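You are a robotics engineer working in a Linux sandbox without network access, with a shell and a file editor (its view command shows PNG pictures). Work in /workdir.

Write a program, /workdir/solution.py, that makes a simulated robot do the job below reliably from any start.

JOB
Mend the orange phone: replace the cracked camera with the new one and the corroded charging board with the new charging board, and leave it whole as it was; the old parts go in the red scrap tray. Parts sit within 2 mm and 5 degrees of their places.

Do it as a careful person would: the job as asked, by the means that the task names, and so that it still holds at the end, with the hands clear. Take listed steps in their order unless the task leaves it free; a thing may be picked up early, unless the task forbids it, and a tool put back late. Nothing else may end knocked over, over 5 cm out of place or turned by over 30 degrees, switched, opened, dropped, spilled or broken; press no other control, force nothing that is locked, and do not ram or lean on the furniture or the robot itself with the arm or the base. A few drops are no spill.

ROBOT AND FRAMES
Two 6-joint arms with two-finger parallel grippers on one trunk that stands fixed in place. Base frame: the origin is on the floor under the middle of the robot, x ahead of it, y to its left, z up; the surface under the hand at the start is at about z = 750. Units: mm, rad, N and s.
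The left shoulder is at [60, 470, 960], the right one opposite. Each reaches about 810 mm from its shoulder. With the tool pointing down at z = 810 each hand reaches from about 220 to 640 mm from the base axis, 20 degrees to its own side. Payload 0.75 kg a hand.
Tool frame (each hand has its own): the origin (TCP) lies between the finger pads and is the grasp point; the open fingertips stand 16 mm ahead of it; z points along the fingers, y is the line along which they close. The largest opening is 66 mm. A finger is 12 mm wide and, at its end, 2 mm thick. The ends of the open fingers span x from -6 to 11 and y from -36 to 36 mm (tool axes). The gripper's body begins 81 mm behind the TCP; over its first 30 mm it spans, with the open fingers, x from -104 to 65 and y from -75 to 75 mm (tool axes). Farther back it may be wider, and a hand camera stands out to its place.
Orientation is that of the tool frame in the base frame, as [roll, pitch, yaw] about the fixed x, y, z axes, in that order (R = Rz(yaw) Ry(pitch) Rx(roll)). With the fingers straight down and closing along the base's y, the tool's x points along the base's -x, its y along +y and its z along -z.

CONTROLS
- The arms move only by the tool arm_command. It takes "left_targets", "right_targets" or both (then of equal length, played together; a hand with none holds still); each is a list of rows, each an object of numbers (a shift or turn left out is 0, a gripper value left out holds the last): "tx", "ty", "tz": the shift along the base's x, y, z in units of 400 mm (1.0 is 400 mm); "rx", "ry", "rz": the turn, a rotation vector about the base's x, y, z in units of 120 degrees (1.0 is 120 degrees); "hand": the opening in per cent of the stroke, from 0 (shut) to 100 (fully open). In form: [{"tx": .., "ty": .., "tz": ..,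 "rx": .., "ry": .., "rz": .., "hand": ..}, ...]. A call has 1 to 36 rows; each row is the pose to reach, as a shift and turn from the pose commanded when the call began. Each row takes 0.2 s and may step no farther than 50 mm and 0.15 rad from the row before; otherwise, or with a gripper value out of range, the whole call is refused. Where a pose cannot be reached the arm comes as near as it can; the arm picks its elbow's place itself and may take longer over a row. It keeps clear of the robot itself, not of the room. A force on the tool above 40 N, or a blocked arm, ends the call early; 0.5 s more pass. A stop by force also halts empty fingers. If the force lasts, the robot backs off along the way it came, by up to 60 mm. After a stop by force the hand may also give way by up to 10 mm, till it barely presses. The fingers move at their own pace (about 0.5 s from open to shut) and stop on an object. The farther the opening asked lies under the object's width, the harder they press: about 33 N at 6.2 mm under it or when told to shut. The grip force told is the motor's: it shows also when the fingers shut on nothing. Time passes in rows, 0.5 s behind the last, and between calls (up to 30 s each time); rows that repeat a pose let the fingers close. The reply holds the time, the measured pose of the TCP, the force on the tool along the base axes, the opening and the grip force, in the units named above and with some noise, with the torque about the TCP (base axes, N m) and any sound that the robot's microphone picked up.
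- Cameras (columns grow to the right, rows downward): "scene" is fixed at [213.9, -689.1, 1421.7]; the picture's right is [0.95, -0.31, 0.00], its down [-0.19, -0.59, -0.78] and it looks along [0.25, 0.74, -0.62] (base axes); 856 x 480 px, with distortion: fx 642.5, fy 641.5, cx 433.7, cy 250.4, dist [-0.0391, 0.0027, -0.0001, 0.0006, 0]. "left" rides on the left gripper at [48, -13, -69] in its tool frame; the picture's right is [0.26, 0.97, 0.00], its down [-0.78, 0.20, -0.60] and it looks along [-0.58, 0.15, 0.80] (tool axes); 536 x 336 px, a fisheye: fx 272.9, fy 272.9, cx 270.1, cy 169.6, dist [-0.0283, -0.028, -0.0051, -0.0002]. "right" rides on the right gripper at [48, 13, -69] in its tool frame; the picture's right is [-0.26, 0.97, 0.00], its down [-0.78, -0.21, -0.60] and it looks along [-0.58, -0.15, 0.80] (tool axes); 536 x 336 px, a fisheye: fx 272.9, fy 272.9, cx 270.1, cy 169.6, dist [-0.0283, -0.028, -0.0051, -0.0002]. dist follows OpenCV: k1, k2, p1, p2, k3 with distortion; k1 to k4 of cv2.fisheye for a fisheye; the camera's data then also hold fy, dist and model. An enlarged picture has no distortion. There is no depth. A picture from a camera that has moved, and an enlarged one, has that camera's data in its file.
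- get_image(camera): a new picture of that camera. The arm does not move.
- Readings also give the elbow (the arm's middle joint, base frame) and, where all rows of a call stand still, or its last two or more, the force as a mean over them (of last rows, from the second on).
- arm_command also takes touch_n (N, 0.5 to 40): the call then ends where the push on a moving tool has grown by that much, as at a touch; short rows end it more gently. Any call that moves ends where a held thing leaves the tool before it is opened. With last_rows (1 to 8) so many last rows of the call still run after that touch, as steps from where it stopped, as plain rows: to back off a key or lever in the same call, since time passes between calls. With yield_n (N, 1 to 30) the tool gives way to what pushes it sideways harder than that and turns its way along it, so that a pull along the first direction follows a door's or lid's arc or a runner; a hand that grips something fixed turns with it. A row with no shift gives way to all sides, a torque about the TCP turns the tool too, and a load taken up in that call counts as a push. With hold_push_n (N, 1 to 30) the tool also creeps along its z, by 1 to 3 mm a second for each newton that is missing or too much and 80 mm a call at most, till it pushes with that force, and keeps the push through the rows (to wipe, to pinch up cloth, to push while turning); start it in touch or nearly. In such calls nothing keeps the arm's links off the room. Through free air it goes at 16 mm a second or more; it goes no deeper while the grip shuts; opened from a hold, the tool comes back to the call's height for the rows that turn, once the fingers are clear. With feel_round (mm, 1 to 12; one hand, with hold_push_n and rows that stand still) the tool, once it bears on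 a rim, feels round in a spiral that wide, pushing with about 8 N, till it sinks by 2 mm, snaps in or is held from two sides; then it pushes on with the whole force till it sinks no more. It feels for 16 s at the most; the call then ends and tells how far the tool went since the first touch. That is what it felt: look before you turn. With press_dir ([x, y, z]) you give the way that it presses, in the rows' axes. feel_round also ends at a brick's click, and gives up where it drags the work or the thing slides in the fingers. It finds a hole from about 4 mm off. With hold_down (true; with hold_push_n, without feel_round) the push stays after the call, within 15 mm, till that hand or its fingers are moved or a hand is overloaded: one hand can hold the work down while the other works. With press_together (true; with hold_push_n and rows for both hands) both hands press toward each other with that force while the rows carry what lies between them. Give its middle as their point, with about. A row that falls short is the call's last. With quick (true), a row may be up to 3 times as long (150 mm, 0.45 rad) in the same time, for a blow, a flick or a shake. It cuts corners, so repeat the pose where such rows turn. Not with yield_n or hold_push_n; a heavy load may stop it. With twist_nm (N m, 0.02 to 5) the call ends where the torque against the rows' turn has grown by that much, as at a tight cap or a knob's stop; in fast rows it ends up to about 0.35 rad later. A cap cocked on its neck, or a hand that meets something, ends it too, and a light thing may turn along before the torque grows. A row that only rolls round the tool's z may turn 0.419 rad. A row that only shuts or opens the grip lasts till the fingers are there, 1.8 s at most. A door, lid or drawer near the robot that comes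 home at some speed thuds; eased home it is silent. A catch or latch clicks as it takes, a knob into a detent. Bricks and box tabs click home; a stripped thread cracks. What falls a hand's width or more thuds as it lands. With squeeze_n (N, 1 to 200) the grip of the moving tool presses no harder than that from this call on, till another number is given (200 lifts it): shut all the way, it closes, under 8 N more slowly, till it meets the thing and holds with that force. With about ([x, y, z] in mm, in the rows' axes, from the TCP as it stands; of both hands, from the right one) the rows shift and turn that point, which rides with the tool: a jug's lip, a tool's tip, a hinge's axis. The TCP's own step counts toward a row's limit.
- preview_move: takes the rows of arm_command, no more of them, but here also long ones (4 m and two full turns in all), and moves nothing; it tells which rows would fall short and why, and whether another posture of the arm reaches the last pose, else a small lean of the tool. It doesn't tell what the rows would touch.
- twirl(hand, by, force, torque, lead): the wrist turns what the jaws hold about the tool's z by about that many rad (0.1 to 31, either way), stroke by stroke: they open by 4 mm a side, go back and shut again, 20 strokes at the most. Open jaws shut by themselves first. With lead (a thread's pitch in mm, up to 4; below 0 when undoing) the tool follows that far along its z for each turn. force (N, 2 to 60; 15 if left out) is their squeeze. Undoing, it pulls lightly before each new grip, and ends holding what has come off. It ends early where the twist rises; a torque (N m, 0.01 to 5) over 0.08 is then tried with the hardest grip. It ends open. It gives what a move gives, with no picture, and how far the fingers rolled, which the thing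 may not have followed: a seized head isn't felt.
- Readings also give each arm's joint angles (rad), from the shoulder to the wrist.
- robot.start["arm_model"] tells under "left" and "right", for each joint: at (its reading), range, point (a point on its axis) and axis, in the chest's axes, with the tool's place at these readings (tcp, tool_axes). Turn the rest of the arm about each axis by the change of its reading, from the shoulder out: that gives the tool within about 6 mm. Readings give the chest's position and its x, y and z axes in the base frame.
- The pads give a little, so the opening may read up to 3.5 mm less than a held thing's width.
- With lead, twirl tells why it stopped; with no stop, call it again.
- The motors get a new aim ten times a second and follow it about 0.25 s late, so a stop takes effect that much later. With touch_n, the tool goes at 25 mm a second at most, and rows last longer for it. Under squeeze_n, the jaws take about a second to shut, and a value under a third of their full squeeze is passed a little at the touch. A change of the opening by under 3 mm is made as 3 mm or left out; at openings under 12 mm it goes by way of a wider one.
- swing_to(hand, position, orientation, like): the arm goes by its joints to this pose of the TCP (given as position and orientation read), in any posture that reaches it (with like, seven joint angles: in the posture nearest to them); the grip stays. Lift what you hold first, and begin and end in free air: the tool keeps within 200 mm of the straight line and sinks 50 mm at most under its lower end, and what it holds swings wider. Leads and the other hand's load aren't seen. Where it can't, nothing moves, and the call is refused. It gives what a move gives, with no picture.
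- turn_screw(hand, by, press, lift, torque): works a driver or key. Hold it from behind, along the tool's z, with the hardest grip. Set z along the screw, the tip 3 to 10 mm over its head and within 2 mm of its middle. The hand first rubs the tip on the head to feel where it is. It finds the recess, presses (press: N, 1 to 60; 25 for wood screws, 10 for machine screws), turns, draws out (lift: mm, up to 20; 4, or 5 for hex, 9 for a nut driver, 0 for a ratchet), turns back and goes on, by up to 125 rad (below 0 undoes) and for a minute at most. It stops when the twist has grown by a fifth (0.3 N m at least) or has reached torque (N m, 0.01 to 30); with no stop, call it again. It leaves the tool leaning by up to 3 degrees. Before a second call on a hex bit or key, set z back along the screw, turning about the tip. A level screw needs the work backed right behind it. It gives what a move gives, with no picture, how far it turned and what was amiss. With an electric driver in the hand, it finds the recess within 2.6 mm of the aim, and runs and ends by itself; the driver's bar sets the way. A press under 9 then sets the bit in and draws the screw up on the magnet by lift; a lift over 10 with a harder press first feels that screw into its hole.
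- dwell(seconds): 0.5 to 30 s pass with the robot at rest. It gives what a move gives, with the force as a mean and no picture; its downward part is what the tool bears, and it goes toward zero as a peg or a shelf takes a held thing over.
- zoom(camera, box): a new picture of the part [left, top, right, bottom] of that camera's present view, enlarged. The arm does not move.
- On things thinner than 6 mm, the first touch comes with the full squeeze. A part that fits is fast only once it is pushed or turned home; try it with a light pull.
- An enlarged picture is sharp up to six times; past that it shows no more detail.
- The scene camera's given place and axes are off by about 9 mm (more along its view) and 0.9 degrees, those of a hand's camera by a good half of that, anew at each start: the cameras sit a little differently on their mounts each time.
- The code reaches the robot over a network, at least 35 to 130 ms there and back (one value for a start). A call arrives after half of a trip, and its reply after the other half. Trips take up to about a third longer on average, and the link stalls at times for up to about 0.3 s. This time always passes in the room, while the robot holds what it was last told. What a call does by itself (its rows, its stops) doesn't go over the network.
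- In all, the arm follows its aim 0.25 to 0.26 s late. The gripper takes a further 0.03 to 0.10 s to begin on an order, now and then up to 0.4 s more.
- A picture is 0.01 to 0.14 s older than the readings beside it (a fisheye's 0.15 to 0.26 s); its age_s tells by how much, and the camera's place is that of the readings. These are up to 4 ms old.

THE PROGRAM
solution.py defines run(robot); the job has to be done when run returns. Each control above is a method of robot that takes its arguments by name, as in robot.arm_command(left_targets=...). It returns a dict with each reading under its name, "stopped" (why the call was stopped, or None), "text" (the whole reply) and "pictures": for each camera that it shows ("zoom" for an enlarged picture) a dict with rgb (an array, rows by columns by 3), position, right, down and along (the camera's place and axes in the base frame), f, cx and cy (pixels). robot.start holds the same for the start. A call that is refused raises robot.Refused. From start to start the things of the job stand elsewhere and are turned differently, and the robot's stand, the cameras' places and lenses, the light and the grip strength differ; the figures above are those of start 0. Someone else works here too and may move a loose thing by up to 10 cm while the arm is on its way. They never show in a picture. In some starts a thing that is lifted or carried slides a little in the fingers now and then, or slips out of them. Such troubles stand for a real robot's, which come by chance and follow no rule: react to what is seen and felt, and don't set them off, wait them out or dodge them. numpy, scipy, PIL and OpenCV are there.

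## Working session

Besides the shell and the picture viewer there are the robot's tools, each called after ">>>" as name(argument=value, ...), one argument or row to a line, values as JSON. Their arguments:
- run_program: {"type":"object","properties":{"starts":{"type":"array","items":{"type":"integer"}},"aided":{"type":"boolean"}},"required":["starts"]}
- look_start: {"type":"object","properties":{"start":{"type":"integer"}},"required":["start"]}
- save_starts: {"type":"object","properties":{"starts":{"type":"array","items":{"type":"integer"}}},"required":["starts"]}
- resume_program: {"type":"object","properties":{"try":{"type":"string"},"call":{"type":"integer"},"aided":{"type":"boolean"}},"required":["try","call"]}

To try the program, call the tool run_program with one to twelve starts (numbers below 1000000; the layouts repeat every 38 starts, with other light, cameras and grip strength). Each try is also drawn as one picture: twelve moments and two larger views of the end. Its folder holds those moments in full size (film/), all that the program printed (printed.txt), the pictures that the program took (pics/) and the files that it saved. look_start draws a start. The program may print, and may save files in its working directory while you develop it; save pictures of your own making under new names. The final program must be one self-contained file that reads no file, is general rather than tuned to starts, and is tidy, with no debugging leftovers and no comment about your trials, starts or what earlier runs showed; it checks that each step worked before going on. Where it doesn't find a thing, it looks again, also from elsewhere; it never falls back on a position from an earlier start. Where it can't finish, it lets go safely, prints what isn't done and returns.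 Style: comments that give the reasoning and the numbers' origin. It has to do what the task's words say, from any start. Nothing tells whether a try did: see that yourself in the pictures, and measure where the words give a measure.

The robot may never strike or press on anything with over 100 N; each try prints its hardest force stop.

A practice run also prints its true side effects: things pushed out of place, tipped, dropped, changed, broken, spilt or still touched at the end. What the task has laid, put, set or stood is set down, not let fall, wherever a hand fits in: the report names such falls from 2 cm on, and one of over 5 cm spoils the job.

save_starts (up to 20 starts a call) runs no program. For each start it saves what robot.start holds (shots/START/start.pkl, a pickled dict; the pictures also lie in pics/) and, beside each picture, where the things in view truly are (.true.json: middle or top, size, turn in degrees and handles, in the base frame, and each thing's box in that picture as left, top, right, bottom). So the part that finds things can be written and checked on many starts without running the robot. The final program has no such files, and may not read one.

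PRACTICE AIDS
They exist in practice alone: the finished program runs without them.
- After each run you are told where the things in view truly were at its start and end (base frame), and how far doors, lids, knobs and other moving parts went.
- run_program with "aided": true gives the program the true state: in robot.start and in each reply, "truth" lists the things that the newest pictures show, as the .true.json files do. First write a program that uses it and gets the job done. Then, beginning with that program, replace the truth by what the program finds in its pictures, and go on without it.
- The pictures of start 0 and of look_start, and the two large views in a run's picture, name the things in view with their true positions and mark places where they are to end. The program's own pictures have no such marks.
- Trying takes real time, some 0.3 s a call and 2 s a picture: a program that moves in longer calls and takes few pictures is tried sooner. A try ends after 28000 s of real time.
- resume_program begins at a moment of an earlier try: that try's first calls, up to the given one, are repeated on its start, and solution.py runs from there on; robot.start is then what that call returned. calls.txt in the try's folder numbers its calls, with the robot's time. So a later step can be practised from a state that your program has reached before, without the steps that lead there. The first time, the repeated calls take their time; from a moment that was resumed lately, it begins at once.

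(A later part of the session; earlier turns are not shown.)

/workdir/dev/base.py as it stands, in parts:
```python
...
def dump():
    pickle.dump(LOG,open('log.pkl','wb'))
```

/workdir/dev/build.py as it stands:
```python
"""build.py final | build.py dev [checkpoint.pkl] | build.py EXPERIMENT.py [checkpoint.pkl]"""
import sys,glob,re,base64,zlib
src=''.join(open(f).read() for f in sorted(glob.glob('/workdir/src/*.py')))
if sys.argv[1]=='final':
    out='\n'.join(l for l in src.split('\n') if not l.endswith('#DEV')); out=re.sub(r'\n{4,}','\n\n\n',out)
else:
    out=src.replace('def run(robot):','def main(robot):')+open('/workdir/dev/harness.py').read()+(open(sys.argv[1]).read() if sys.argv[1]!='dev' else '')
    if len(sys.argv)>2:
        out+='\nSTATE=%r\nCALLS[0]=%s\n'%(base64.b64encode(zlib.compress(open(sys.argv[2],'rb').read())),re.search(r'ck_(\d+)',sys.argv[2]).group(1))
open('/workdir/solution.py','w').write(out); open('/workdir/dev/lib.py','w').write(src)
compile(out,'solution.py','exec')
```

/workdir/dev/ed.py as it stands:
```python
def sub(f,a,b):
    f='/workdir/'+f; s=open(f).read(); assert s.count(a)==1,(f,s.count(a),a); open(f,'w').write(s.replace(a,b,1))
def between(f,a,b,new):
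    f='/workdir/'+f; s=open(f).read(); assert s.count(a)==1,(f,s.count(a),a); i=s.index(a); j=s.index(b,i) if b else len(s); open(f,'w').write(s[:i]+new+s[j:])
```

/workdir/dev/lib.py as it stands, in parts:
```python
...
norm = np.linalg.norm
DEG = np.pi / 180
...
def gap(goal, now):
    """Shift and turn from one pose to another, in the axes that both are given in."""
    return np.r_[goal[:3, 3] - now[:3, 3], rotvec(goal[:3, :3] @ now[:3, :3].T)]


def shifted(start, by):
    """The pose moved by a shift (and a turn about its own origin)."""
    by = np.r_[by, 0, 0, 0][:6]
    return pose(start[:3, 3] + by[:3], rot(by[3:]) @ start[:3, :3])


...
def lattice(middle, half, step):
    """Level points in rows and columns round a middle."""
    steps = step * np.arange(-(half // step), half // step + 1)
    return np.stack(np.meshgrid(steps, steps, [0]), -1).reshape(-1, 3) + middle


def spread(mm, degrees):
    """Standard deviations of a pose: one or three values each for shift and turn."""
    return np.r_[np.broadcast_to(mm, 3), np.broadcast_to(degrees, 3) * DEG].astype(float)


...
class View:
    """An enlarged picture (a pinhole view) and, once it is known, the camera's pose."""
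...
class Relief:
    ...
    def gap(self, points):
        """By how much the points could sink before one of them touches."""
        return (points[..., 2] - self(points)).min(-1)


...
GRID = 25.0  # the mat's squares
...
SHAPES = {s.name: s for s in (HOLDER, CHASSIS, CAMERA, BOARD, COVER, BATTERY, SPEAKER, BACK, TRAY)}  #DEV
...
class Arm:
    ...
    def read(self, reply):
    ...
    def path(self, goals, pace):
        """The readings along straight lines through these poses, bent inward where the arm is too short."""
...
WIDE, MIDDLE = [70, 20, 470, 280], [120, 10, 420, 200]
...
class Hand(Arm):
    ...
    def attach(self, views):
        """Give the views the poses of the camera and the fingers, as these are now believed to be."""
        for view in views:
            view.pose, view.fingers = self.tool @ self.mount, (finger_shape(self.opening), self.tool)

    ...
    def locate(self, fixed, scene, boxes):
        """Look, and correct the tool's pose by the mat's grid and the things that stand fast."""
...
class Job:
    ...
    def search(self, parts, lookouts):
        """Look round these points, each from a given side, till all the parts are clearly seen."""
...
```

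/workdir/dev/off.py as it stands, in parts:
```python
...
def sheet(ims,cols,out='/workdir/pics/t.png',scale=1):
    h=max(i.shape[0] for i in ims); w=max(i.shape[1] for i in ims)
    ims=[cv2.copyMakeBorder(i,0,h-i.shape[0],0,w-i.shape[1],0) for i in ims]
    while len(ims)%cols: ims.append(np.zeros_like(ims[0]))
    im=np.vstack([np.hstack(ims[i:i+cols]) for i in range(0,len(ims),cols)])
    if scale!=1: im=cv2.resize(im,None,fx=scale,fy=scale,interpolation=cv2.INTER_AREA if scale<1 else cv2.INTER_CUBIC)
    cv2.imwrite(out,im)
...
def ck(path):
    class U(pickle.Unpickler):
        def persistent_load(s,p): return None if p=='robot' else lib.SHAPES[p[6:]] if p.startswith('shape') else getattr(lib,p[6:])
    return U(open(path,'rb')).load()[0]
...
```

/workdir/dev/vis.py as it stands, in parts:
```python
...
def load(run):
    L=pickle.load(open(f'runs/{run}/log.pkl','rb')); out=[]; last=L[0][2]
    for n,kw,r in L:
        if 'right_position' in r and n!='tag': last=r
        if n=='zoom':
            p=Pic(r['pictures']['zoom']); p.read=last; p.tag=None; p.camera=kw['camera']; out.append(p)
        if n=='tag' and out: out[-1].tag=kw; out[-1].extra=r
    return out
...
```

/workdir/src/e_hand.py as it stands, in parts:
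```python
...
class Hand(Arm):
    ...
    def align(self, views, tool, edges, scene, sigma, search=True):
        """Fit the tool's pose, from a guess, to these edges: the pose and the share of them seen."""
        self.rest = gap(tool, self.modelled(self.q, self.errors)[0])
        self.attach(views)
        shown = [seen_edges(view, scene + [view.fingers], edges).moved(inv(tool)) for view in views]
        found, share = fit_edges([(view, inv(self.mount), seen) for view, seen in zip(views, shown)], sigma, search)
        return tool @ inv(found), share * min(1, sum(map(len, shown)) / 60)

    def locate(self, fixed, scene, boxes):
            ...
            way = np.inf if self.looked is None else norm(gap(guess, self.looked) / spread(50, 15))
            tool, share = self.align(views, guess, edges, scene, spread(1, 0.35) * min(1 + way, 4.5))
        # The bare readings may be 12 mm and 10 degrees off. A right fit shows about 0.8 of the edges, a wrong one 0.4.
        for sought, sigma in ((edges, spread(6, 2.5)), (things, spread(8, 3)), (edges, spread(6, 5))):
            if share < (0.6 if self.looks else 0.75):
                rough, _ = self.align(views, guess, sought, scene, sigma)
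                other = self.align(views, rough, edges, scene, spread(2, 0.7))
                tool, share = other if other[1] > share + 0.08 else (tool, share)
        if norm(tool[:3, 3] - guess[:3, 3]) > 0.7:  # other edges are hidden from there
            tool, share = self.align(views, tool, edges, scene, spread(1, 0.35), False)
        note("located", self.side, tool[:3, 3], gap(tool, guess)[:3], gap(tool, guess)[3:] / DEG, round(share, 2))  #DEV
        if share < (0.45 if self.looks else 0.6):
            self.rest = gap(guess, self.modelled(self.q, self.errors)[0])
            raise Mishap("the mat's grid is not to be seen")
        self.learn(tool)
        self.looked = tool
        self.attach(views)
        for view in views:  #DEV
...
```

```bash
cd /workdir && rm -rf /tmp/src_bak12 && cp -r src /tmp/src_bak12 && cat dev/drops3.py dev/res1.py; grep -h -H "camera" runs/0[2-4]*/out.txt | grep -E "true \[[^]]*\] -?[0-9]+ ([4-9][0-9]|1[0-9][0-9])" | awk -F: '{print $1}' | uniq -c; grep -n "camera\|MISHAP\|STOPPED" runs/044_start235/out.txt | tail -32 | cut -c1-180
```

```text
# ---- experiment: let go of loads beside the phone, to practise the recovery
_rng = np.random.default_rng()
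_follow = Arm.follow; _travel = Job.travel; ARMED = [False]; DROPS = [0]; LIMIT[0] = 1200
CHANCE = {BOARD: 0.35, BACK: 0.25, CAMERA: 0.25, BATTERY: 0.35, SPEAKER: 0.45, COVER: 0.35}
def _jtravel(s, goal, opening=None):
    ARMED[0] = s.load is not None and DROPS[0] < 5 and _rng.random() < CHANCE[s.load.shape]
    try: _travel(s, goal, opening)
    finally: ARMED[0] = False
def _afollow(s, path, opening=None, free=True, least=IDLE):
    if ARMED[0] and len(path) > 3:
        ARMED[0] = False; job = JOB[0]; part = job.load; opts = []
        for k in range(2, len(path)):
            for u in (0.25, 0.5, 0.75, 1):
                q = path[k - 1] + u * (path[k] - path[k - 1]); place = inv(job.phone) @ s.truly(q)[0] @ job.hold
                mid = carry(place, part.shape.foot)
                w = norm(s.truly(path[k])[0][:2, 3] - s.truly(path[k - 1])[0][:2, 3]) * (0.5 + (28 < abs(mid[1]) < 86 and abs(mid[0]) < 105))
                opts.append((w, k, q))
        w = np.array([o[0] for o in opts])
        if w.sum() > 0:
            _, k, q = opts[_rng.choice(len(w), p=w / w.sum())]; DROPS[0] += 1
            _follow(s, path[:k] + [q], opening, free, least)
            job.scene(); say('DROP', job.load.name, job.load.middle - job.phone[:3, 3], 'yaw %.0f' % (yaw_of(job.load.place) / DEG))
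            s.fingers(min(STROKE, s.opening + 6)); s.fingers(0)
            raise Mishap('dropped on purpose')
    _follow(s, path, opening, free, least)
Job.travel = _jtravel; Arm.follow = _afollow


_restore = restore
def restore(blob, robot):
    job, left = _restore(blob, robot)
    h = job.hand = job.hands[0]; h.read(robot.start); h.aim = h.q.copy(); h.reset(); h.looked = None
    p = job.steps()[-left][0]; p.place = job.phone @ flat(*WHERE) @ pose(-p.shape.foot); p.sure = False
    Job.review = lambda s: None
    global_steps = Job.steps
    return job, left
_bring = Job.bring; N = [0]
def _b(s, part, where):
    _bring(s, part, where); N[0] += 1
    if N[0] >= 2: raise Trouble('enough')
Job.bring = _b
WHERE = (-21.7, -57, 40, 0.14)
     55 runs/021_start11/out.txt
     77 runs/021_start15/out.txt
     39 runs/021_start19/out.txt
    224 runs/029_start49/out.txt
    236 runs/029_start50/out.txt
    455 runs/030_start79/out.txt
     25 runs/041_start231/out.txt
    235 runs/044_start235/out.txt
438:[292] spot cracked camera [56.86 20.63 33.71] yaw -84.8 tilt 22.9 off [5.86 3.63 1.01] |true [35. 60.  0.] 16 90 0.52 0.66
439:[292] spot cracked camera [46.23 38.82 11.31] yaw -0.2 tilt 48.9 |true [35. 60.  0.] 16 90 0.00 0.64
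440:[292] spot cracked camera [57.55 10.83 35.98] yaw 179.6 tilt 24.9 off [ 6.55 -6.17  3.28] |true [35. 60.  0.] 16 90 0.64 0.64
441:[292] spot cracked camera [54.39 37.96 11.55] yaw -3.1 tilt 44.3 |true [35. 60.  0.] 16 90 0.00 0.63
442:[292] spot cracked camera [57.73 11.2  35.27] yaw -95.5 tilt 25.0 off [ 6.73 -5.8   2.57] |true [35. 60.  0.] 16 90 0.63 0.70
443:[292] spot cracked camera [59.73 40.03 12.71] yaw -90.0 tilt 34.8 |true [35. 60.  0.] 16 90 0.73 0.67
444:[292] spot cracked camera [55.88 35.69 10.  ] yaw -88.0 tilt 47.1 |true [35. 60.  0.] 16 90 0.00 0.67
445:[292] spot cracked camera [58.66 13.73 31.18] yaw -95.0 tilt 22.8 off [ 7.66 -3.27 -1.52] |true [35. 60.  0.] 16 90 0.66 0.65
446:[292] spot cracked camera [49.9  12.06 37.06] yaw 179.2 tilt 3.6 off [-1.1  -4.94  4.36] |true [35. 60.  0.] 16 90 0.62 0.64
449:[300] spot cracked camera [74.71 24.37  6.26] yaw 133.2 tilt 36.6 |true [35. 60.  0.] 16 90 0.03 0.54
450:[300] spot cracked camera [53.21 23.99 34.85] yaw 179.5 tilt 19.6 off [2.21 6.99 2.15] |true [35. 60.  0.] 16 90 0.48 0.54
451:[300] spot cracked camera [73.14 24.27 11.83] yaw -178.5 tilt 43.5 |true [35. 60.  0.] 16 90 0.00 0.49
452:[300] spot cracked camera [74.49 22.43 12.02] yaw -159.8 tilt 35.8 |true [35. 60.  0.] 16 90 0.00 0.47
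453:[300] spot cracked camera [66.14 44.03 15.2 ] yaw -158.1 tilt 61.0 |true [35. 60.  0.] 16 90 0.52 0.42
454:[300] spot cracked camera [57.81 16.58 35.24] yaw 95.4 tilt 27.2 off [ 6.81 -0.42  2.54] |true [35. 60.  0.] 16 90 0.34 0.63
455:[300] spot cracked camera [49.52 25.54 29.98] yaw 2.5 tilt 23.8 off [-1.48  8.54 -2.72] |true [35. 60.  0.] 16 90 0.39 0.59
456:[300] spot cracked camera [49.73 15.99 31.6 ] yaw -179.2 tilt 2.9 off [-1.27 -1.01 -1.1 ] |true [35. 60.  0.] 16 90 0.58 0.58
457:[300] spot cracked camera [44.53 21.2  32.03] yaw -102.0 tilt 4.2 off [-6.47  4.2  -0.67] |true [35. 60.  0.] 16 90 0.28 0.56
458:[300] spot cracked camera [66.65 34.31 12.91] yaw -147.9 tilt 55.7 |true [35. 60.  0.] 16 90 0.00 0.55
459:[300] inspected cracked camera [50.6  16.92 29.68] yaw -179.4 tilt 2.3 off [-0.4  -0.08 -3.02] |true [35. 60.  0.] 16 90 0.76
462:[307] spot cracked camera [55.72 23.26 31.96] yaw 157.9 tilt 6.9 off [ 4.72  6.26 -0.74] |true [35. 60.  0.] 16 90 0.34 0.60
463:[307] spot cracked camera [69.85 29.61 10.88] yaw -134.9 tilt 44.9 |true [35. 60.  0.] 16 90 0.20 0.56
464:[307] spot cracked camera [34.2  19.43 29.9 ] yaw -3.8 tilt 17.2 |true [35. 60.  0.] 16 90 0.34 0.50
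465:[307] spot cracked camera [63.73  8.63 35.17] yaw -79.8 tilt 34.6 off [12.73 -8.37  2.47] |true [35. 60.  0.] 16 90 0.41 0.47
466:[307] spot cracked camera [39.49 38.73 28.41] yaw -178.1 tilt 15.9 |true [35. 60.  0.] 16 90 0.20 0.41
467:[307] spot cracked camera [56.53 12.52 33.34] yaw 77.7 tilt 29.7 off [ 5.53 -4.48  0.64] |true [35. 60.  0.] 16 90 0.40 0.68
468:[307] spot cracked camera [59.94 11.13 40.76] yaw -2.3 tilt 10.3 off [ 8.94 -5.87  8.06] |true [35. 60.  0.] 16 90 0.49 0.63
469:[307] spot cracked camera [66.64 34.39 12.54] yaw 142.1 tilt 64.7 |true [35. 60.  0.] 16 90 0.00 0.61
470:[307] spot cracked camera [45.77 14.27 34.26] yaw 86.5 tilt 5.7 off [-5.23 -2.73  1.56] |true [35. 60.  0.] 16 90 0.33 0.59
471:[307] spot cracked camera [51.03 25.22 31.42] yaw -3.0 tilt 19.1 off [ 0.03  8.22 -1.28] |true [35. 60.  0.] 16 90 0.38 0.59
472:[307] inspected cracked camera [61.27 11.77 38.47] yaw -96.6 tilt 19.2 off [10.27 -5.23  5.77] |true [35. 60.  0.] 16 90 0.35
473:[307] STOPPED there is no way to take the cracked camera and put it in the scrap tray
```

```bash
cd /workdir && cat > dev/slips.py <<'E'
import glob,re
for f in sorted(glob.glob('/workdir/runs/0[2-4]*/out.txt')):
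    L=open(f).read().split('\n'); stopped=any('STOPPED' in l or 'limit' in l for l in L); part=None
    for i,l in enumerate(L):
        m=re.match(r'\[\d+\] PLAN .* lean \d+ (\D+) \[',l)
        if m: part=m.group(1)
        if 'MISHAP' in l and ('held thing left' in l or 'lost the' in l or 'on purpose' in l):
            res=None
            for k in L[i+1:]:
                m=re.search(r'(?:inspected|spot) '+part+r'.*\|true (\[.*?\]) (\S+) (\S+)',k)
                if m: res=m.groups()
                if 'PLAN' in k: break
            print(f.split('/')[-2],'drill' if 'purpose' in l else 'real',part,res,'STOP' if stopped else '')
E
python3 dev/slips.py > /tmp/slips.txt; grep -c real /tmp/slips.txt; grep camera /tmp/slips.txt; echo; grep real /tmp/slips.txt | grep -v camera | awk '{print}' | cut -c1-110
```

```text
121
021_start11 drill cracked camera ('[22. 36.  8.]', '162', '180') STOP
021_start13 drill cracked camera ('[49. 81.  0.]', '82', '0') STOP
021_start13 drill new camera ('[14. 61.  0.]', '0', '0') STOP
021_start13 drill new camera ('[18. 67.  0.]', '0', '0') STOP
021_start15 drill new camera ('[44. 35.  8.]', '186', '180') STOP
021_start16 drill new camera ('[44. 26. 34.]', '0', '0') STOP
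021_start17 drill cracked camera ('[ 23. 101.   4.]', '41', '0') 
021_start17 drill new camera ('[ 1. 82. 20.]', '0', '0') 
021_start18 drill cracked camera ('[47. 42.  8.]', '7', '0') STOP
021_start19 drill new camera ('[38. 35.  8.]', '180', '180') STOP
021_start9 drill new camera ('[ -2. 118.   0.]', '3', '0') 
029_start41 drill cracked camera ('[-23.  66.   0.]', '1', '0') 
029_start49 drill new camera ('[-11. 122.   0.]', '139', '180') STOP
029_start50 drill cracked camera ('[ 37. 114.   4.]', '173', '90') STOP
030_start79 drill cracked camera ('[-48.  87.   0.]', '0', '0') STOP
030_start79 drill cracked camera ('[-11. 130.   0.]', '15', '180') STOP
030_start79 drill new camera ('[-88.  86.   0.]', '-1', '0') STOP
030_start80 drill new camera ('[51. 59.  0.]', '0', '0') 
032_start120 real new camera ('[-48. 144.  11.]', '2', '0') STOP
032_start120 real new camera ('[ -9. 112.   0.]', '2', '0') STOP
032_start129 real new camera ('[51. 17. 34.]', '2', '0') 
037_start98 real cracked camera ('[ 15. 100.   4.]', '30', '0') 
040_start200 real new camera ('[ -2. 108.   0.]', '-1', '0') 
041_start231 real cracked camera ('[-79.  83.   0.]', '31', '180') 
044_start235 drill cracked camera ('[35. 60.  0.]', '16', '90') STOP
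044_start236 real cracked camera ('[49. 71.  0.]', '12', '0') 
044_start241 drill cracked camera ('[52. 59.  0.]', '1', '0') 

021_start12 real corroded charging board ('[-112.   59.    0.]', '0', '12') STOP
021_start16 real corroded charging board ('[-68.  43.   0.]', '-3', '25') STOP
021_start3 real corroded charging board ('[-30.  10.  34.]', '0', '1') STOP
021_start3 real corroded charging board ('[12. 95.  0.]', '-27', '15') STOP
029_start54 real new charging board ('[-62.  64.  -3.]', '34', '18') 
030_start76 real corroded charging board ('[ 70. 164.   2.]', '10', '5') 
030_start77 real new charging board ('[-17.  60.   0.]', '-1', '14') STOP
030_start77 real mainboard cover ('[  38. -110.    6.]', '40', '0') STOP
030_start77 real phone back ('[ -2. -49.   0.]', '-2', '38') STOP
030_start78 real new charging board ('[-20.  61.   0.]', '-4', '13') 
030_start80 real mainboard cover ('[22. 66.  0.]', '2', '11') 
030_start89 real battery ('[-6. -4. 34.]', '1', '1') 
032_start117 real phone back ('[ 3. 46.  0.]', '-4', '42') STOP
032_start120 real battery ('[-5.  0. 35.]', '0', '0') STOP
032_start129 real mainboard cover ('[ 43. -87.   6.]', '22', '0') 
032_start129 real new charging board ('[-22.   0.  33.]', '0', '0') 
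032_start132 real battery ('[-5.  0. 35.]', '0', '0') 
033_start156 real phone back ('[  1. -53.   0.]', '0', '38') 
033_start156 real speaker housing ('[ -74. -166.    0.]', '59', '0') 
034_start162 real corroded charging board None 
034_start170 real battery ('[-115. -117.    0.]', '8', '0') 
034_start170 real mainboard cover ('[45. -2. 34.]', '2', '0') 
036_start59 real battery ('[-73. -81.   0.]', '0', '10') 
036_start62 real corroded charging board ('[-88.  72.   0.]', '5', '0') 
036_start62 real corroded charging board ('[ 58. 137.   4.]', '-40', '0') 
036_start62 real speaker housing ('[-99. -48.   0.]', '1', '0') 
036_start63 real battery ('[-79. -80.   0.]', '20', '10') STOP
036_start63 real new charging board ('[-25.  48.   0.]', '-15', '16') STOP
036_start63 real new charging board ('[-27.  46.   8.]', '2', '0') STOP
036_start67 real battery ('[-24. -71.   6.]', '2', '2') 
036_start67 real mainboard cover ('[-109.  -19.    0.]', '0', '0') 
036_start67 real mainboard cover ('[45. -2. 34.]', '0', '0') 
037_start100 real speaker housing ('[-59. -83.   0.]', '54', '9') 
037_start100 real corroded charging board ('[ -6. 104.  -1.]', '-40', '3') 
037_start100 real speaker housing ('[-50. -56.   6.]', '-1', '28') 
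037_start100 real battery ('[-46. -76.   6.]', '-2', '2') 
037_start100 real battery ('[-115.  -84.    0.]', '-22', '0') 
037_start101 real battery ('[-72. -87.   0.]', '-1', '10') STOP
037_start103 real phone back ('[  0. -99.   0.]', '0', '0') STOP
037_start104 real new charging board ('[-89.  73.   0.]', '0', '0') 
037_start94 real phone back ('[  0. -99.   0.]', '1', '0') STOP
037_start94 real new charging board ('[-24.  66.   0.]', '-26', '0') STOP
037_start94 real new charging board ('[-24.  65.   0.]', '-25', '0') STOP
037_start97 real mainboard cover ('[ 55. -50.   0.]', '-4', '42') 
037_start98 real phone back ('[ -4. -82.  -1.]', '-40', '18') 
037_start99 real new charging board ('[-96. 131.   0.]', '1', '10') STOP
037_start99 real new charging board ('[-19.  68.   0.]', '-44', '8') STOP
037_start99 real new charging board ('[-22.  62.  -1.]', '-5', '1') STOP
037_start99 real new charging board ('[-22.  62.  -1.]', '-5', '1') STOP
037_start99 real new charging board ('[-23.  62.  -1.]', '-5', '1') STOP
037_start99 real new charging board ('[-23.  62.  -1.]', '-5', '1') STOP
037_start99 real new charging board ('[-23.  61.  -1.]', '-5', '1') STOP
037_start99 real new charging board None STOP
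037_start99 real new charging board ('[-23.  61.  -1.]', '-5', '1') STOP
037_start99 real new charging board ('[-24.  61.  -1.]', '-5', '1') STOP
037_start99 real new charging board ('[-24.  61.  -1.]', '-4', '1') STOP
037_start99 real new charging board None STOP
038_start194 real battery ('[-141. -151.    0.]', '20', '0') 
038_start211 real battery ('[-110.  -83.    0.]', '-16', '0') 
039_start190 real battery ('[-167. -240.    0.]', '18', '26') STOP
039_start201 real battery ('[-5.  0. 35.]', '0', '0') 
039_start201 real battery ('[-5.  0. 35.]', '0', '0') 
039_start201 real battery ('[-162. -245.    0.]', '2', '32') 
039_start201 real mainboard cover ('[-130. -178.    0.]', '21', '0') 
040_start197 real new charging board ('[-21.  61.   0.]', '-3', '14') STOP
040_start198 real speaker housing ('[-49. -50.   0.]', '0', '40') 
040_start198 real battery ('[-54. -67.   6.]', '-12', '2') 
040_start204 real battery ('[-53. -87.   6.]', '0', '0') STOP
040_start205 real mainboard cover ('[  38. -162.    0.]', '91', '0') STOP
040_start205 real corroded charging board ('[-22.   0.  34.]', '0', '0') STOP
040_start94 real new charging board ('[-20.  64.   0.]', '1', '13') STOP
040_start94 real new charging board ('[-20.  66.   0.]', '1', '12') STOP
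040_start99 real mainboard cover ('[ 41. -67.   4.]', '-7', '19') 
041_start197 real phone back ('[  0. -48.   0.]', '0', '38') 
041_start205 real phone back ('[  2. -49.   0.]', '1', '38') STOP
041_start232 real battery ('[ -2. -56.  -1.]', '0', '43') STOP
041_start233 real new charging board None STOP
041_start233 real new charging board ('[-19.  65.  -1.]', '5', '1') STOP
041_start233 real new charging board ('[-19.  65.  -1.]', '5', '1') STOP
041_start233 real new charging board ('[-19.  65.  -1.]', '5', '1') STOP
041_start233 real new charging board ('[-19.  65.  -1.]', '4', '1') STOP
041_start233 real new charging board ('[-19.  64.  -1.]', '5', '1') STOP
041_start233 real new charging board ('[-19.  64.  -1.]', '5', '1') STOP
041_start233 real new charging board ('[-19.  64.  -1.]', '4', '1') STOP
041_start233 real new charging board ('[-19.  64.  -1.]', '4', '1') STOP
041_start233 real new charging board None STOP
041_start94 real battery ('[ -58. -101.    6.]', '-26', '0') STOP
041_start94 real mainboard cover ('[  36. -132.    6.]', '60', '0') STOP
042_start233 real new charging board ('[-18.  65.  -1.]', '4', '1') STOP
042_start233 real new charging board ('[-18.  65.  -1.]', '3', '1') STOP
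042_start233 real new charging board ('[-18.  65.  -1.]', '3', '1') STOP
042_start233 real new charging board ('[-18.  65.  -1.]', '2', '1') STOP
042_start233 real new charging board ('[-17.  65.  -1.]', '2', '1') STOP
042_start233 real new charging board ('[-17.  65.  -1.]', '2', '1') STOP
042_start233 real new charging board ('[-17.  65.  -1.]', '1', '1') STOP
042_start233 real new charging board ('[-17.  65.  -1.]', '1', '1') STOP
042_start233 real new charging board ('[-17.  65.  -1.]', '1', '1') STOP
042_start233 real new charging board ('[-17.  65.  -1.]', '0', '1') STOP
042_start233 real new charging board ('[-17.  65.  -1.]', '0', '1') STOP
042_start233 real new charging board ('[-16.  65.  -1.]', '-1', '1') STOP
042_start233 real new charging board ('[-16.  65.  -1.]', '-1', '1') STOP
042_start233 real new charging board ('[-17.  65.  -1.]', '-1', '1') STOP
042_start233 real new charging board ('[-17.  64.  -1.]', '-2', '1') STOP
042_start233 real new charging board None STOP
044_start234 real speaker housing ('[-53. -80.   6.]', '1', '2') 
044_start236 real speaker housing ('[ -46. -138.    0.]', '73', '16') 
044_start237 real corroded charging board ('[ -2. 100.   0.]', '-56', '23') STOP
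044_start237 real speaker housing ('[-52. -82.   5.]', '0', '1') STOP
044_start240 real speaker housing ('[-52. -81.   5.]', '0', '1') 
044_start241 real mainboard cover ('[ -98. -152.    0.]', '71', '5') 
044_start241 real corroded charging board ('[-29.  84.   0.]', '4', '0') 
044_start241 real battery ('[-135.  -89.    0.]', '31', '0') 
044_start242 real mainboard cover ('[ 43. -91.   6.]', '9', '0') 
044_start243 real corroded charging board ('[-89.  73.   0.]', '-1', '0') 
```

```bash
cd /workdir && cat > dev/tails.py <<'E'
import glob,re,numpy as np
np.set_printoptions(precision=2,suppress=True,linewidth=200)
F={'right':[],'left':[]}; P=[]; I={}
for f in sorted(glob.glob('/workdir/runs/0[34]*/out.txt'))+sorted(glob.glob('/workdir/runs/029*/out.txt')):
    t=open(f).read()
    if not t.startswith('[9] mount'): continue
    n=f.split('/')[-2]
    for side in F:
        m=re.findall(r'\[(\d+)\] located %s \[(.*?)\] \[(.*?)\] \[(.*?)\] (\S+)'%side,t)
        if m: F[side].append((n,[np.r_[np.array(x[2].split(),float),np.array(x[3].split(),float),float(x[4])] for x in m]))
    m=re.search(r'\] phone \[.*?\] (\S+) (\S+)',t)
    if m: P.append((float(m.group(2)),n))
    head=t.split('==== STEP')[0]
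    for name in ('phone back','new camera','new charging board','scrap tray'):
        m=re.findall(r'inspected %s .* (\S+)\n'%name,head)
        if m: I.setdefault(name,[]).append((max(map(float,m)),len(m),n))
for side in F:
    A=np.array([v[0] for n,v in F[side]]); print(side,len(A),'first: mean',A.mean(0),'\n std',A.std(0),'\n min',A.min(0),'\n max',A.max(0))
    for n,v in F[side]:
        v=np.array(v); big=np.flatnonzero((np.abs(v[1:,:3]).max(1)>5)|(np.abs(v[1:,3:6]).max(1)>2.5)|(v[1:,6]<.55))+1
        if len(big) or v[0,6]<.75: print('  ',n,len(v),'first',v[0],[(int(k),v[k].round(1).tolist()) for k in big[:2]],len(big))
print(sorted(P)[:6])
for k,v in I.items(): print(k,sorted(v)[:5],sorted(v,key=lambda x:-x[1])[:3])
E
python3 dev/tails.py | cut -c1-260
```

```text
right 123 first: mean [ 3.58  4.29 -0.61 -0.62 -0.31  1.07  0.88] 
 std [1.99 6.92 1.05 1.87 1.94 3.5  0.03] 
 min [ -0.67 -15.68  -2.86  -4.19  -5.5   -6.59   0.76] 
 max [ 8.2  14.69  2.34  3.97  3.09  9.37  0.94]
   030_start89 170 first [ 2.    7.47  0.65  1.86  1.74 -3.16  0.81] [(83, [-0.1, 0.0, -0.2, -0.0, -0.0, -0.0, 0.5])] 1
   034_start171 101 first [ 4.66  6.84 -1.26 -1.36  0.04  0.41  0.85] [(97, [-0.1, -2.3, 0.6, 1.2, 0.1, -0.1, 0.5])] 1
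   038_start195 88 first [ 4.23 10.86 -1.3  -2.12 -3.18  2.27  0.94] [(57, [-0.1, 0.2, 0.2, 0.0, -0.0, 0.0, 0.5])] 1
   038_start217 94 first [ 0.85  7.9   0.01  2.43  1.19 -6.59  0.89] [(69, [0.1, -0.0, -0.1, -0.0, 0.0, -0.0, 0.4]), (70, [-0.8, 0.0, -0.2, -0.0, 0.1, 0.1, 0.5])] 2
   039_start212 63 first [ 3.23  1.01  0.77  0.1   3.02 -2.31  0.76] [(44, [-0.2, 0.2, -0.2, -0.0, 0.1, -0.0, 0.3]), (46, [0.0, 0.0, 0.0, 0.0, 0.0, 0.0, 0.0])] 5
   041_start197 146 first [ 3.34  9.24 -1.35 -0.65 -1.16  4.77  0.86] [(100, [0.7, 2.0, -1.4, -2.8, 1.4, 0.0, 0.7])] 1
left 64 first: mean [ 3.35 -1.99  3.12  0.24  0.92 -0.24  0.76] 
 std [3.82 5.25 2.16 1.69 1.61 2.12 0.04] 
 min [ -2.52 -10.71  -1.84  -4.98  -2.72  -3.73   0.66] 
 max [12.16  6.15  8.74  3.18  6.34  4.67  0.86]
   030_start78 20 first [ 5.32 -7.57  2.4  -2.08 -1.15  0.03  0.72] [] 0
   030_start79 51 first [5.9  2.05 1.01 1.4  2.57 1.86 0.83] [(9, [-0.2, 0.0, -0.4, -0.0, 0.0, 0.0, 0.4]), (15, [-0.1, -0.0, 0.0, -0.0, -0.1, -0.0, 0.4])] 3
   030_start88 7 first [-1.33 -9.32  3.32 -1.    0.24  0.74  0.73] [] 0
   032_start127 11 first [ 0.42  0.99  0.72  0.38  0.18 -0.89  0.69] [] 0
   033_start154 7 first [ 5.09 -7.43  3.69 -1.86 -1.17  0.11  0.75] [(5, [-3.0, 5.2, -0.6, -0.0, -0.1, 0.1, 0.9])] 1
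   033_start164 7 first [-1.32 -9.35  5.03 -0.89  0.27  0.77  0.7 ] [(5, [-2.7, 5.0, -1.6, 0.3, -0.5, 0.1, 0.8])] 1
   033_start165 8 first [ 0.19  0.73  0.45  0.16 -0.17 -0.96  0.69] [] 0
   034_start160 8 first [ -1.74 -10.58   4.82  -1.47   0.51   1.69   0.73] [] 0
   034_start167 7 first [ 5.49  0.71  5.36 -0.27  3.2  -1.2   0.73] [] 0
   034_start168 7 first [ 0.01 -1.87  5.89 -1.23  1.26 -2.03  0.73] [] 0
   036_start62 13 first [ 3.88  1.07  7.11 -0.55  2.8   0.15  0.67] [] 0
   037_start101 37 first [-2.52 -3.93  4.93 -2.15  0.16  1.5   0.66] [] 0
   037_start93 8 first [ 5.84 -5.17  1.69  2.89 -2.72 -0.54  0.73] [] 0
   037_start94 30 first [ 4.05 -9.12 -1.84  2.26 -2.11 -0.06  0.74] [(22, [0.0, -0.2, -0.1, -0.2, 0.1, -0.3, 0.5])] 1
   037_start96 7 first [ 3.55 -1.71  8.74 -4.98  6.34  4.45  0.74] [] 0
   039_start190 3 first [11.21 -6.66  2.71  1.07  1.45 -2.5   0.86] [(1, [-0.0, 0.6, 0.6, -0.2, -0.3, 0.2, 0.4])] 1
   040_start202 8 first [-1.39 -8.66  3.86 -1.3  -0.24  0.73  0.72] [] 0
   040_start203 21 first [-0.51  1.1   0.41  0.08 -0.12 -0.95  0.73] [] 0
   041_start204 15 first [ 5.36  5.65  3.61  1.99  1.17 -2.6   0.72] [] 0
   044_start240 7 first [-1.27 -8.42  3.99 -1.35  0.1   0.65  0.74] [] 0
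   029_start38 9 first [11.66 -7.22  3.62  1.35  1.75 -2.59  0.73] [] 0
   029_start40 10 first [ 5.68 -7.53  3.72 -1.8  -1.18  0.18  0.8 ] [(8, [-3.0, 5.2, -0.2, 0.2, -0.2, 0.1, 0.8])] 1
   029_start50 8 first [-1.36 -9.7   2.7  -0.99 -0.21  0.72  0.74] [(1, [0.4, 0.3, 0.1, 0.0, -0.1, 0.2, 0.0]), (2, [0.6, -0.1, 0.1, -0.0, -0.1, 0.1, 0.2])] 3
   029_start51 8 first [-0.11  0.1   1.06  0.38 -0.22 -0.76  0.74] [(6, [-2.4, 5.3, -0.6, -0.2, -0.5, -0.0, 0.9])] 1
[(0.7952866690116075, '037_start97'), (0.7968204730515703, '036_start59'), (0.8067632850241546, '044_start234'), (0.8193943763518385, '040_start202'), (0.8196784073506891, '038_start213'), (0.8270913545677284, '034_start171')]
phone back [(0.87, 1, '036_start61'), (0.88, 1, '034_start160'), (0.89, 1, '033_start165'), (0.89, 1, '034_start171'), (0.9, 1, '032_start127')] [(0.96, 4, '036_start59'), (0.95, 1, '030_start76'), (0.96, 1, '030_start77')]
new camera [(0.72, 1, '044_start238'), (0.73, 1, '036_start61'), (0.74, 2, '033_start115'), (0.78, 1, '040_start203'), (0.81, 1, '032_start119')] [(0.9, 2, '030_start76'), (0.81, 2, '030_start89'), (0.92, 2, '032_start127')]
new charging board [(0.83, 1, '029_start54'), (0.87, 1, '033_start165'), (0.88, 1, '030_start81'), (0.89, 1, '033_start157'), (0.89, 1, '036_start59')] [(0.93, 1, '030_start76'), (0.93, 1, '030_start77'), (0.93, 1, '030_start78')]
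scrap tray [(0.84, 1, '034_start160'), (0.86, 1, '036_start66'), (0.86, 1, '044_start238'), (0.87, 1, '040_start197'), (0.87, 3, '040_start104')] [(1.0, 10, '029_start39'), (0.87, 3, '040_start104'), (0.99, 1, '030_start76')]
```

```bash
cd /workdir && cat > dev/left1.py <<'E'
import sys,glob,re,os,time; sys.path.insert(0,'/workdir/dev')
from off import *
import lib
# gather the left hand's first look in each logged try
out=[]
for f in sorted(glob.glob('/workdir/runs/0[34]*/out.txt')):
    t=open(f).read(); d=os.path.dirname(f)
    if not t.startswith('[9] mount'): continue
    m=re.search(r'\[(\d+)\] located left \[(.*?)\] \[(.*?)\] \[(.*?)\] (\S+)',t)
    if not m: continue
    c=int(m.group(1)); cks=sorted(int(re.search(r'ck_(\d+)',k).group(1)) for k in glob.glob(d+'/ck_*.pkl'))
    if not [k for k in cks if k>c] or not [k for k in cks if k<c]: continue
    try: before=ck(d+'/ck_%d.pkl'%max(k for k in cks if k<c)); after=ck(d+'/ck_%d.pkl'%min(k for k in cks if k>c))
    except Exception as e: print(d,e); continue
    L=pickle.load(open(d+'/log.pkl','rb')); es=[e for e in L if e[0] not in('fit','follow','settle','start','part','view')]
    v=[e for e in L if e[0]=='view' and e[1]==c]
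    if not v: continue
    scene=[(p.shape.name,p.place,p.place is before.phone) for p in before.parts]+[('holder',before.phone,True),('chassis',before.phone,True)]
    out.append(dict(run=os.path.basename(d),pic=es[c-1][2]['pictures']['zoom'],tool=v[0][3],mount=after.hands[1].mount,scene=scene,share=float(m.group(5)),phone=before.phone))
pickle.dump(out,open('/tmp/left.pkl','wb')); print(len(out))
E
python3 dev/left1.py; cat > dev/left2.py <<'E'
import sys,time; sys.path.insert(0,'/workdir/dev')
from off import *
import lib
lib.time.sleep=lambda s: None
data=pickle.load(open('/tmp/left.pkl','rb')); k0=int(sys.argv[1]); rng=np.random.default_rng(k0); SH_={}
def nt(kind,*a):
    if kind=='located': SH_['s']=a[-1]
lib.note=nt
class H(Hand):
    def __init__(s,d,guess): s.d=d; s.g=guess; s.rest=np.zeros(6); s.q=s.errors=None; s.mount=d['mount']; s.opening=66; s.looks=[]; s.looked=None; s.side='left'
    def modelled(s,q,e): return s.g,None
    def truly(s,q): return shifted(s.g,s.rest),None
    def learn(s,tool): s.rest=gap(tool,s.g)
    def view(s,box):
        p=s.d['pic']; v=View(dict(p,rgb=cv2.imdecode(np.frombuffer(p['rgb'],np.uint8),1))); s.attach([v]); return v
n=wrong=fail=0; t=time.time()
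for d in data[k0::2]:
  for rep in range(int(sys.argv[2])):
    off=rng.normal(size=6)*spread((5,5.5,3),(1.7,1.8,2.1))*float(sys.argv[3]); h=H(d,shifted(d['tool'],-off))
    scene=[(lib.SHAPES[a],p) for a,p,f in d['scene']]; fixed=[(lib.SHAPES[a],p) for a,p,f in d['scene'] if f]; n+=1
    try: h.locate(fixed,scene,[WIDE]); e=gap(h.tool,d['tool'])
    except Mishap: fail+=1; print('fail ',d['run'],off[:3].round(0),(off[3:]/DEG).round(1),SH_['s'],flush=True); continue
    if norm(e[:3])>2.5: wrong+=1; print('WRONG',d['run'],off[:3].round(0),(off[3:]/DEG).round(1),'->',e[:3].round(0),SH_['s'],'for',d['share'],flush=True)
print(n,'wrong',wrong,'fail',fail,time.time()-t)
E
(timeout 500 python3 dev/left2.py 0 3 1.6 > /tmp/c0.txt &  timeout 500 python3 dev/left2.py 1 3 1.6 > /tmp/c1.txt; wait); cat /tmp/c0.txt /tmp/c1.txt
```

```text
53
fail  030_start76 [-19.  -2.  -6.] [-2.  -1.6 -1.1] 0.5
fail  030_start89 [14. 12.  2.] [-3.3 -0.   2.2] 0.6
fail  032_start127 [ 0. 18.  1.] [-1.7 -1.1 -3.7] 0.55
fail  032_start127 [-10.   6.   3.] [ 3.5 -2.2  5.7] 0.57
fail  033_start164 [-11.   2.  -3.] [-2.8 -3.   0.9] 0.57
fail  033_start164 [ 3. 12. -0.] [2.8 4.  3.9] 0.46
fail  033_start164 [-19.  11.   2.] [1.2 1.1 1.3] 0.34
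fail  034_start160 [ 3. -3. -9.] [-0.3 -2.3  3.6] 0.6
fail  034_start160 [-2.  1. -4.] [-1.4 -0.  -5. ] 0.59
fail  034_start169 [ 1. 20. -4.] [ 1.6 -0.6  1.9] 0.44
fail  037_start104 [-3. 22. -2.] [-3.3  0.6 -0.1] 0.46
fail  037_start96 [22.  9. -4.] [-3.6 -2.8 -0.1] 0.43
WRONG 040_start203 [  2. -13.   3.] [-0.6  1.  -1.1] -> [-0. 25.  0.] 0.79 for 0.73
fail  040_start205 [14.  5. -7.] [ 5.5 -1.1 -3. ] 0.53
81 wrong 1 fail 13 163.52640223503113
WRONG 030_start88 [-22. -17.  -1.] [-1.1  0.6  0.7] -> [-0. 26. -1.] 0.66 for 0.73
fail  033_start155 [ 12. -13. -12.] [ 1.7  7.3 -3.4] 0.55
fail  034_start168 [  8. -24.   0.] [-4.4  3.2  0.6] 0.58
fail  040_start104 [ -5.   3. -12.] [ 8.4 -2.  -2.5] 0.31
fail  040_start204 [-2. -9. -4.] [-0.5 -1.5  3.2] 0.59
fail  040_start204 [9. 0. 2.] [-3.6  1.8 -0.1] 0.59
fail  040_start204 [  4.  14. -11.] [ 0.7 -3.2  2. ] 0.59
fail  041_start204 [ 5.  9. -4.] [-0.1  0.1  4. ] 0.59
fail  041_start204 [-4. 12. -7.] [-3.3  1.5  3.4] 0.59
78 wrong 1 fail 8 168.03715705871582
```

```bash
cd /workdir && python3 - <<'E'
import sys; sys.path.insert(0,'dev')
from ed import *
sub('dev/left2.py',"if kind=='located': SH_['s']=a[-1]","if kind=='located': SH_['s']=a[-1]; SH_['t']=a[1]")
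sub('dev/left2.py',"SH_['s'],flush=True); continue","SH_['s'],'for',d['share'],(SH_['t']-d['tool'][:3,3]).round(0),flush=True); continue")
sub('src/e_hand.py','''        if norm(tool[:3, 3] - guess[:3, 3]) > 0.7:  # other edges are hidden from there
''','''        if len(things) and not self.looks:  # the grid repeats, so the things must tell which square this is
            tool = max((shifted(tool, way) for way in lattice(np.zeros(3), GRID, GRID)),
                       key=lambda other: self.align(views, other, things, scene, spread(1, 0.35))[1])
        if norm(tool[:3, 3] - guess[:3, 3]) > 0.7:  # other edges are hidden from there
''')
E
python3 dev/build.py dev; (timeout 560 python3 dev/left2.py 0 3 1.6 > /tmp/c0.txt &  timeout 560 python3 dev/left2.py 1 3 1.6 > /tmp/c1.txt; wait); cat /tmp/c0.txt /tmp/c1.txt
python3 - <<'E'
import sys; sys.path.insert(0,'/workdir/dev')
from off import *
data=pickle.load(open('/tmp/left.pkl','rb')); ims=[]
for d in data:
    if d['run'] in ('032_start127','033_start164','040_start203','040_start204','034_start160','037_start96'):
        ims.append(cv2.imdecode(np.frombuffer(d['pic']['rgb'],np.uint8),1)[:,:,::-1].copy()); cv2.putText(ims[-1],d['run'],(5,15),0,.5,(0,255,0))
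sheet(ims,3,scale=.8)
E
```

```text
fail  030_start76 [-19.  -2.  -6.] [-2.  -1.6 -1.1] 0.5 for 0.8 [  6.  -2. -11.]
fail  030_start89 [14. 12.  2.] [-3.3 -0.   2.2] 0.6 for 0.76 [-0.  0. -0.]
fail  032_start127 [ 0. 18.  1.] [-1.7 -1.1 -3.7] 0.55 for 0.69 [-0.  1. -0.]
fail  032_start127 [-10.   6.   3.] [ 3.5 -2.2  5.7] 0.57 for 0.69 [-0.  1. -1.]
fail  033_start164 [-11.   2.  -3.] [-2.8 -3.   0.9] 0.57 for 0.7 [-1.  1. -1.]
fail  033_start164 [ 3. 12. -0.] [2.8 4.  3.9] 0.49 for 0.7 [-2. 10. -7.]
fail  033_start164 [-19.  11.   2.] [1.2 1.1 1.3] 0.37 for 0.7 [ 6. 12. -5.]
fail  034_start160 [ 3. -3. -9.] [-0.3 -2.3  3.6] 0.6 for 0.73 [ 0. -0.  0.]
fail  034_start160 [-2.  1. -4.] [-1.4 -0.  -5. ] 0.59 for 0.73 [-0. -0.  0.]
81 wrong 0 fail 9 339.5796582698822
WRONG 030_start88 [-6. -2.  0.] [-0.7  3.7  3.4] -> [-25.  25.  -1.] 0.69 for 0.73
fail  030_start88 [-22. -17.  -1.] [-1.1  0.6  0.7] 0.58 for 0.73 [24. 50. -1.]
fail  040_start104 [ -5.   3. -12.] [ 8.4 -2.  -2.5] 0.34 for 0.75 [ 2. 12. -2.]
WRONG 040_start202 [12.  0.  2.] [ 2.6 -0.9  4.8] -> [-25.  25.   0.] 0.76 for 0.72
WRONG 040_start202 [-5. -7. -2.] [-0.3 -4.  -0.1] -> [ 0. 25.  0.] 0.68 for 0.72
fail  040_start204 [-2. -9. -4.] [-0.5 -1.5  3.2] 0.59 for 0.75 [ 0. -0.  0.]
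fail  040_start204 [9. 0. 2.] [-3.6  1.8 -0.1] 0.59 for 0.75 [-0. -0.  0.]
fail  040_start204 [  4.  14. -11.] [ 0.7 -3.2  2. ] 0.59 for 0.75 [ 0. -0.  0.]
fail  041_start204 [ 5.  9. -4.] [-0.1  0.1  4. ] 0.59 for 0.72 [ 0. -0.  0.]
fail  041_start204 [-4. 12. -7.] [-3.3  1.5  3.4] 0.59 for 0.72 [-0. -0.  0.]
WRONG 044_start240 [14.  2. -1.] [-1.8  1.7  0.2] -> [ 0. 25.  0.] 0.71 for 0.74
WRONG 044_start240 [ -9. -10.  -3.] [-1.8  3.1  4.6] -> [-0. 25.  0.] 0.69 for 0.74
WRONG 044_start240 [ 7.  3. -2.] [0.1 2.5 7.2] -> [-0. 25.  0.] 0.7 for 0.74
78 wrong 6 fail 7 334.01623368263245
```

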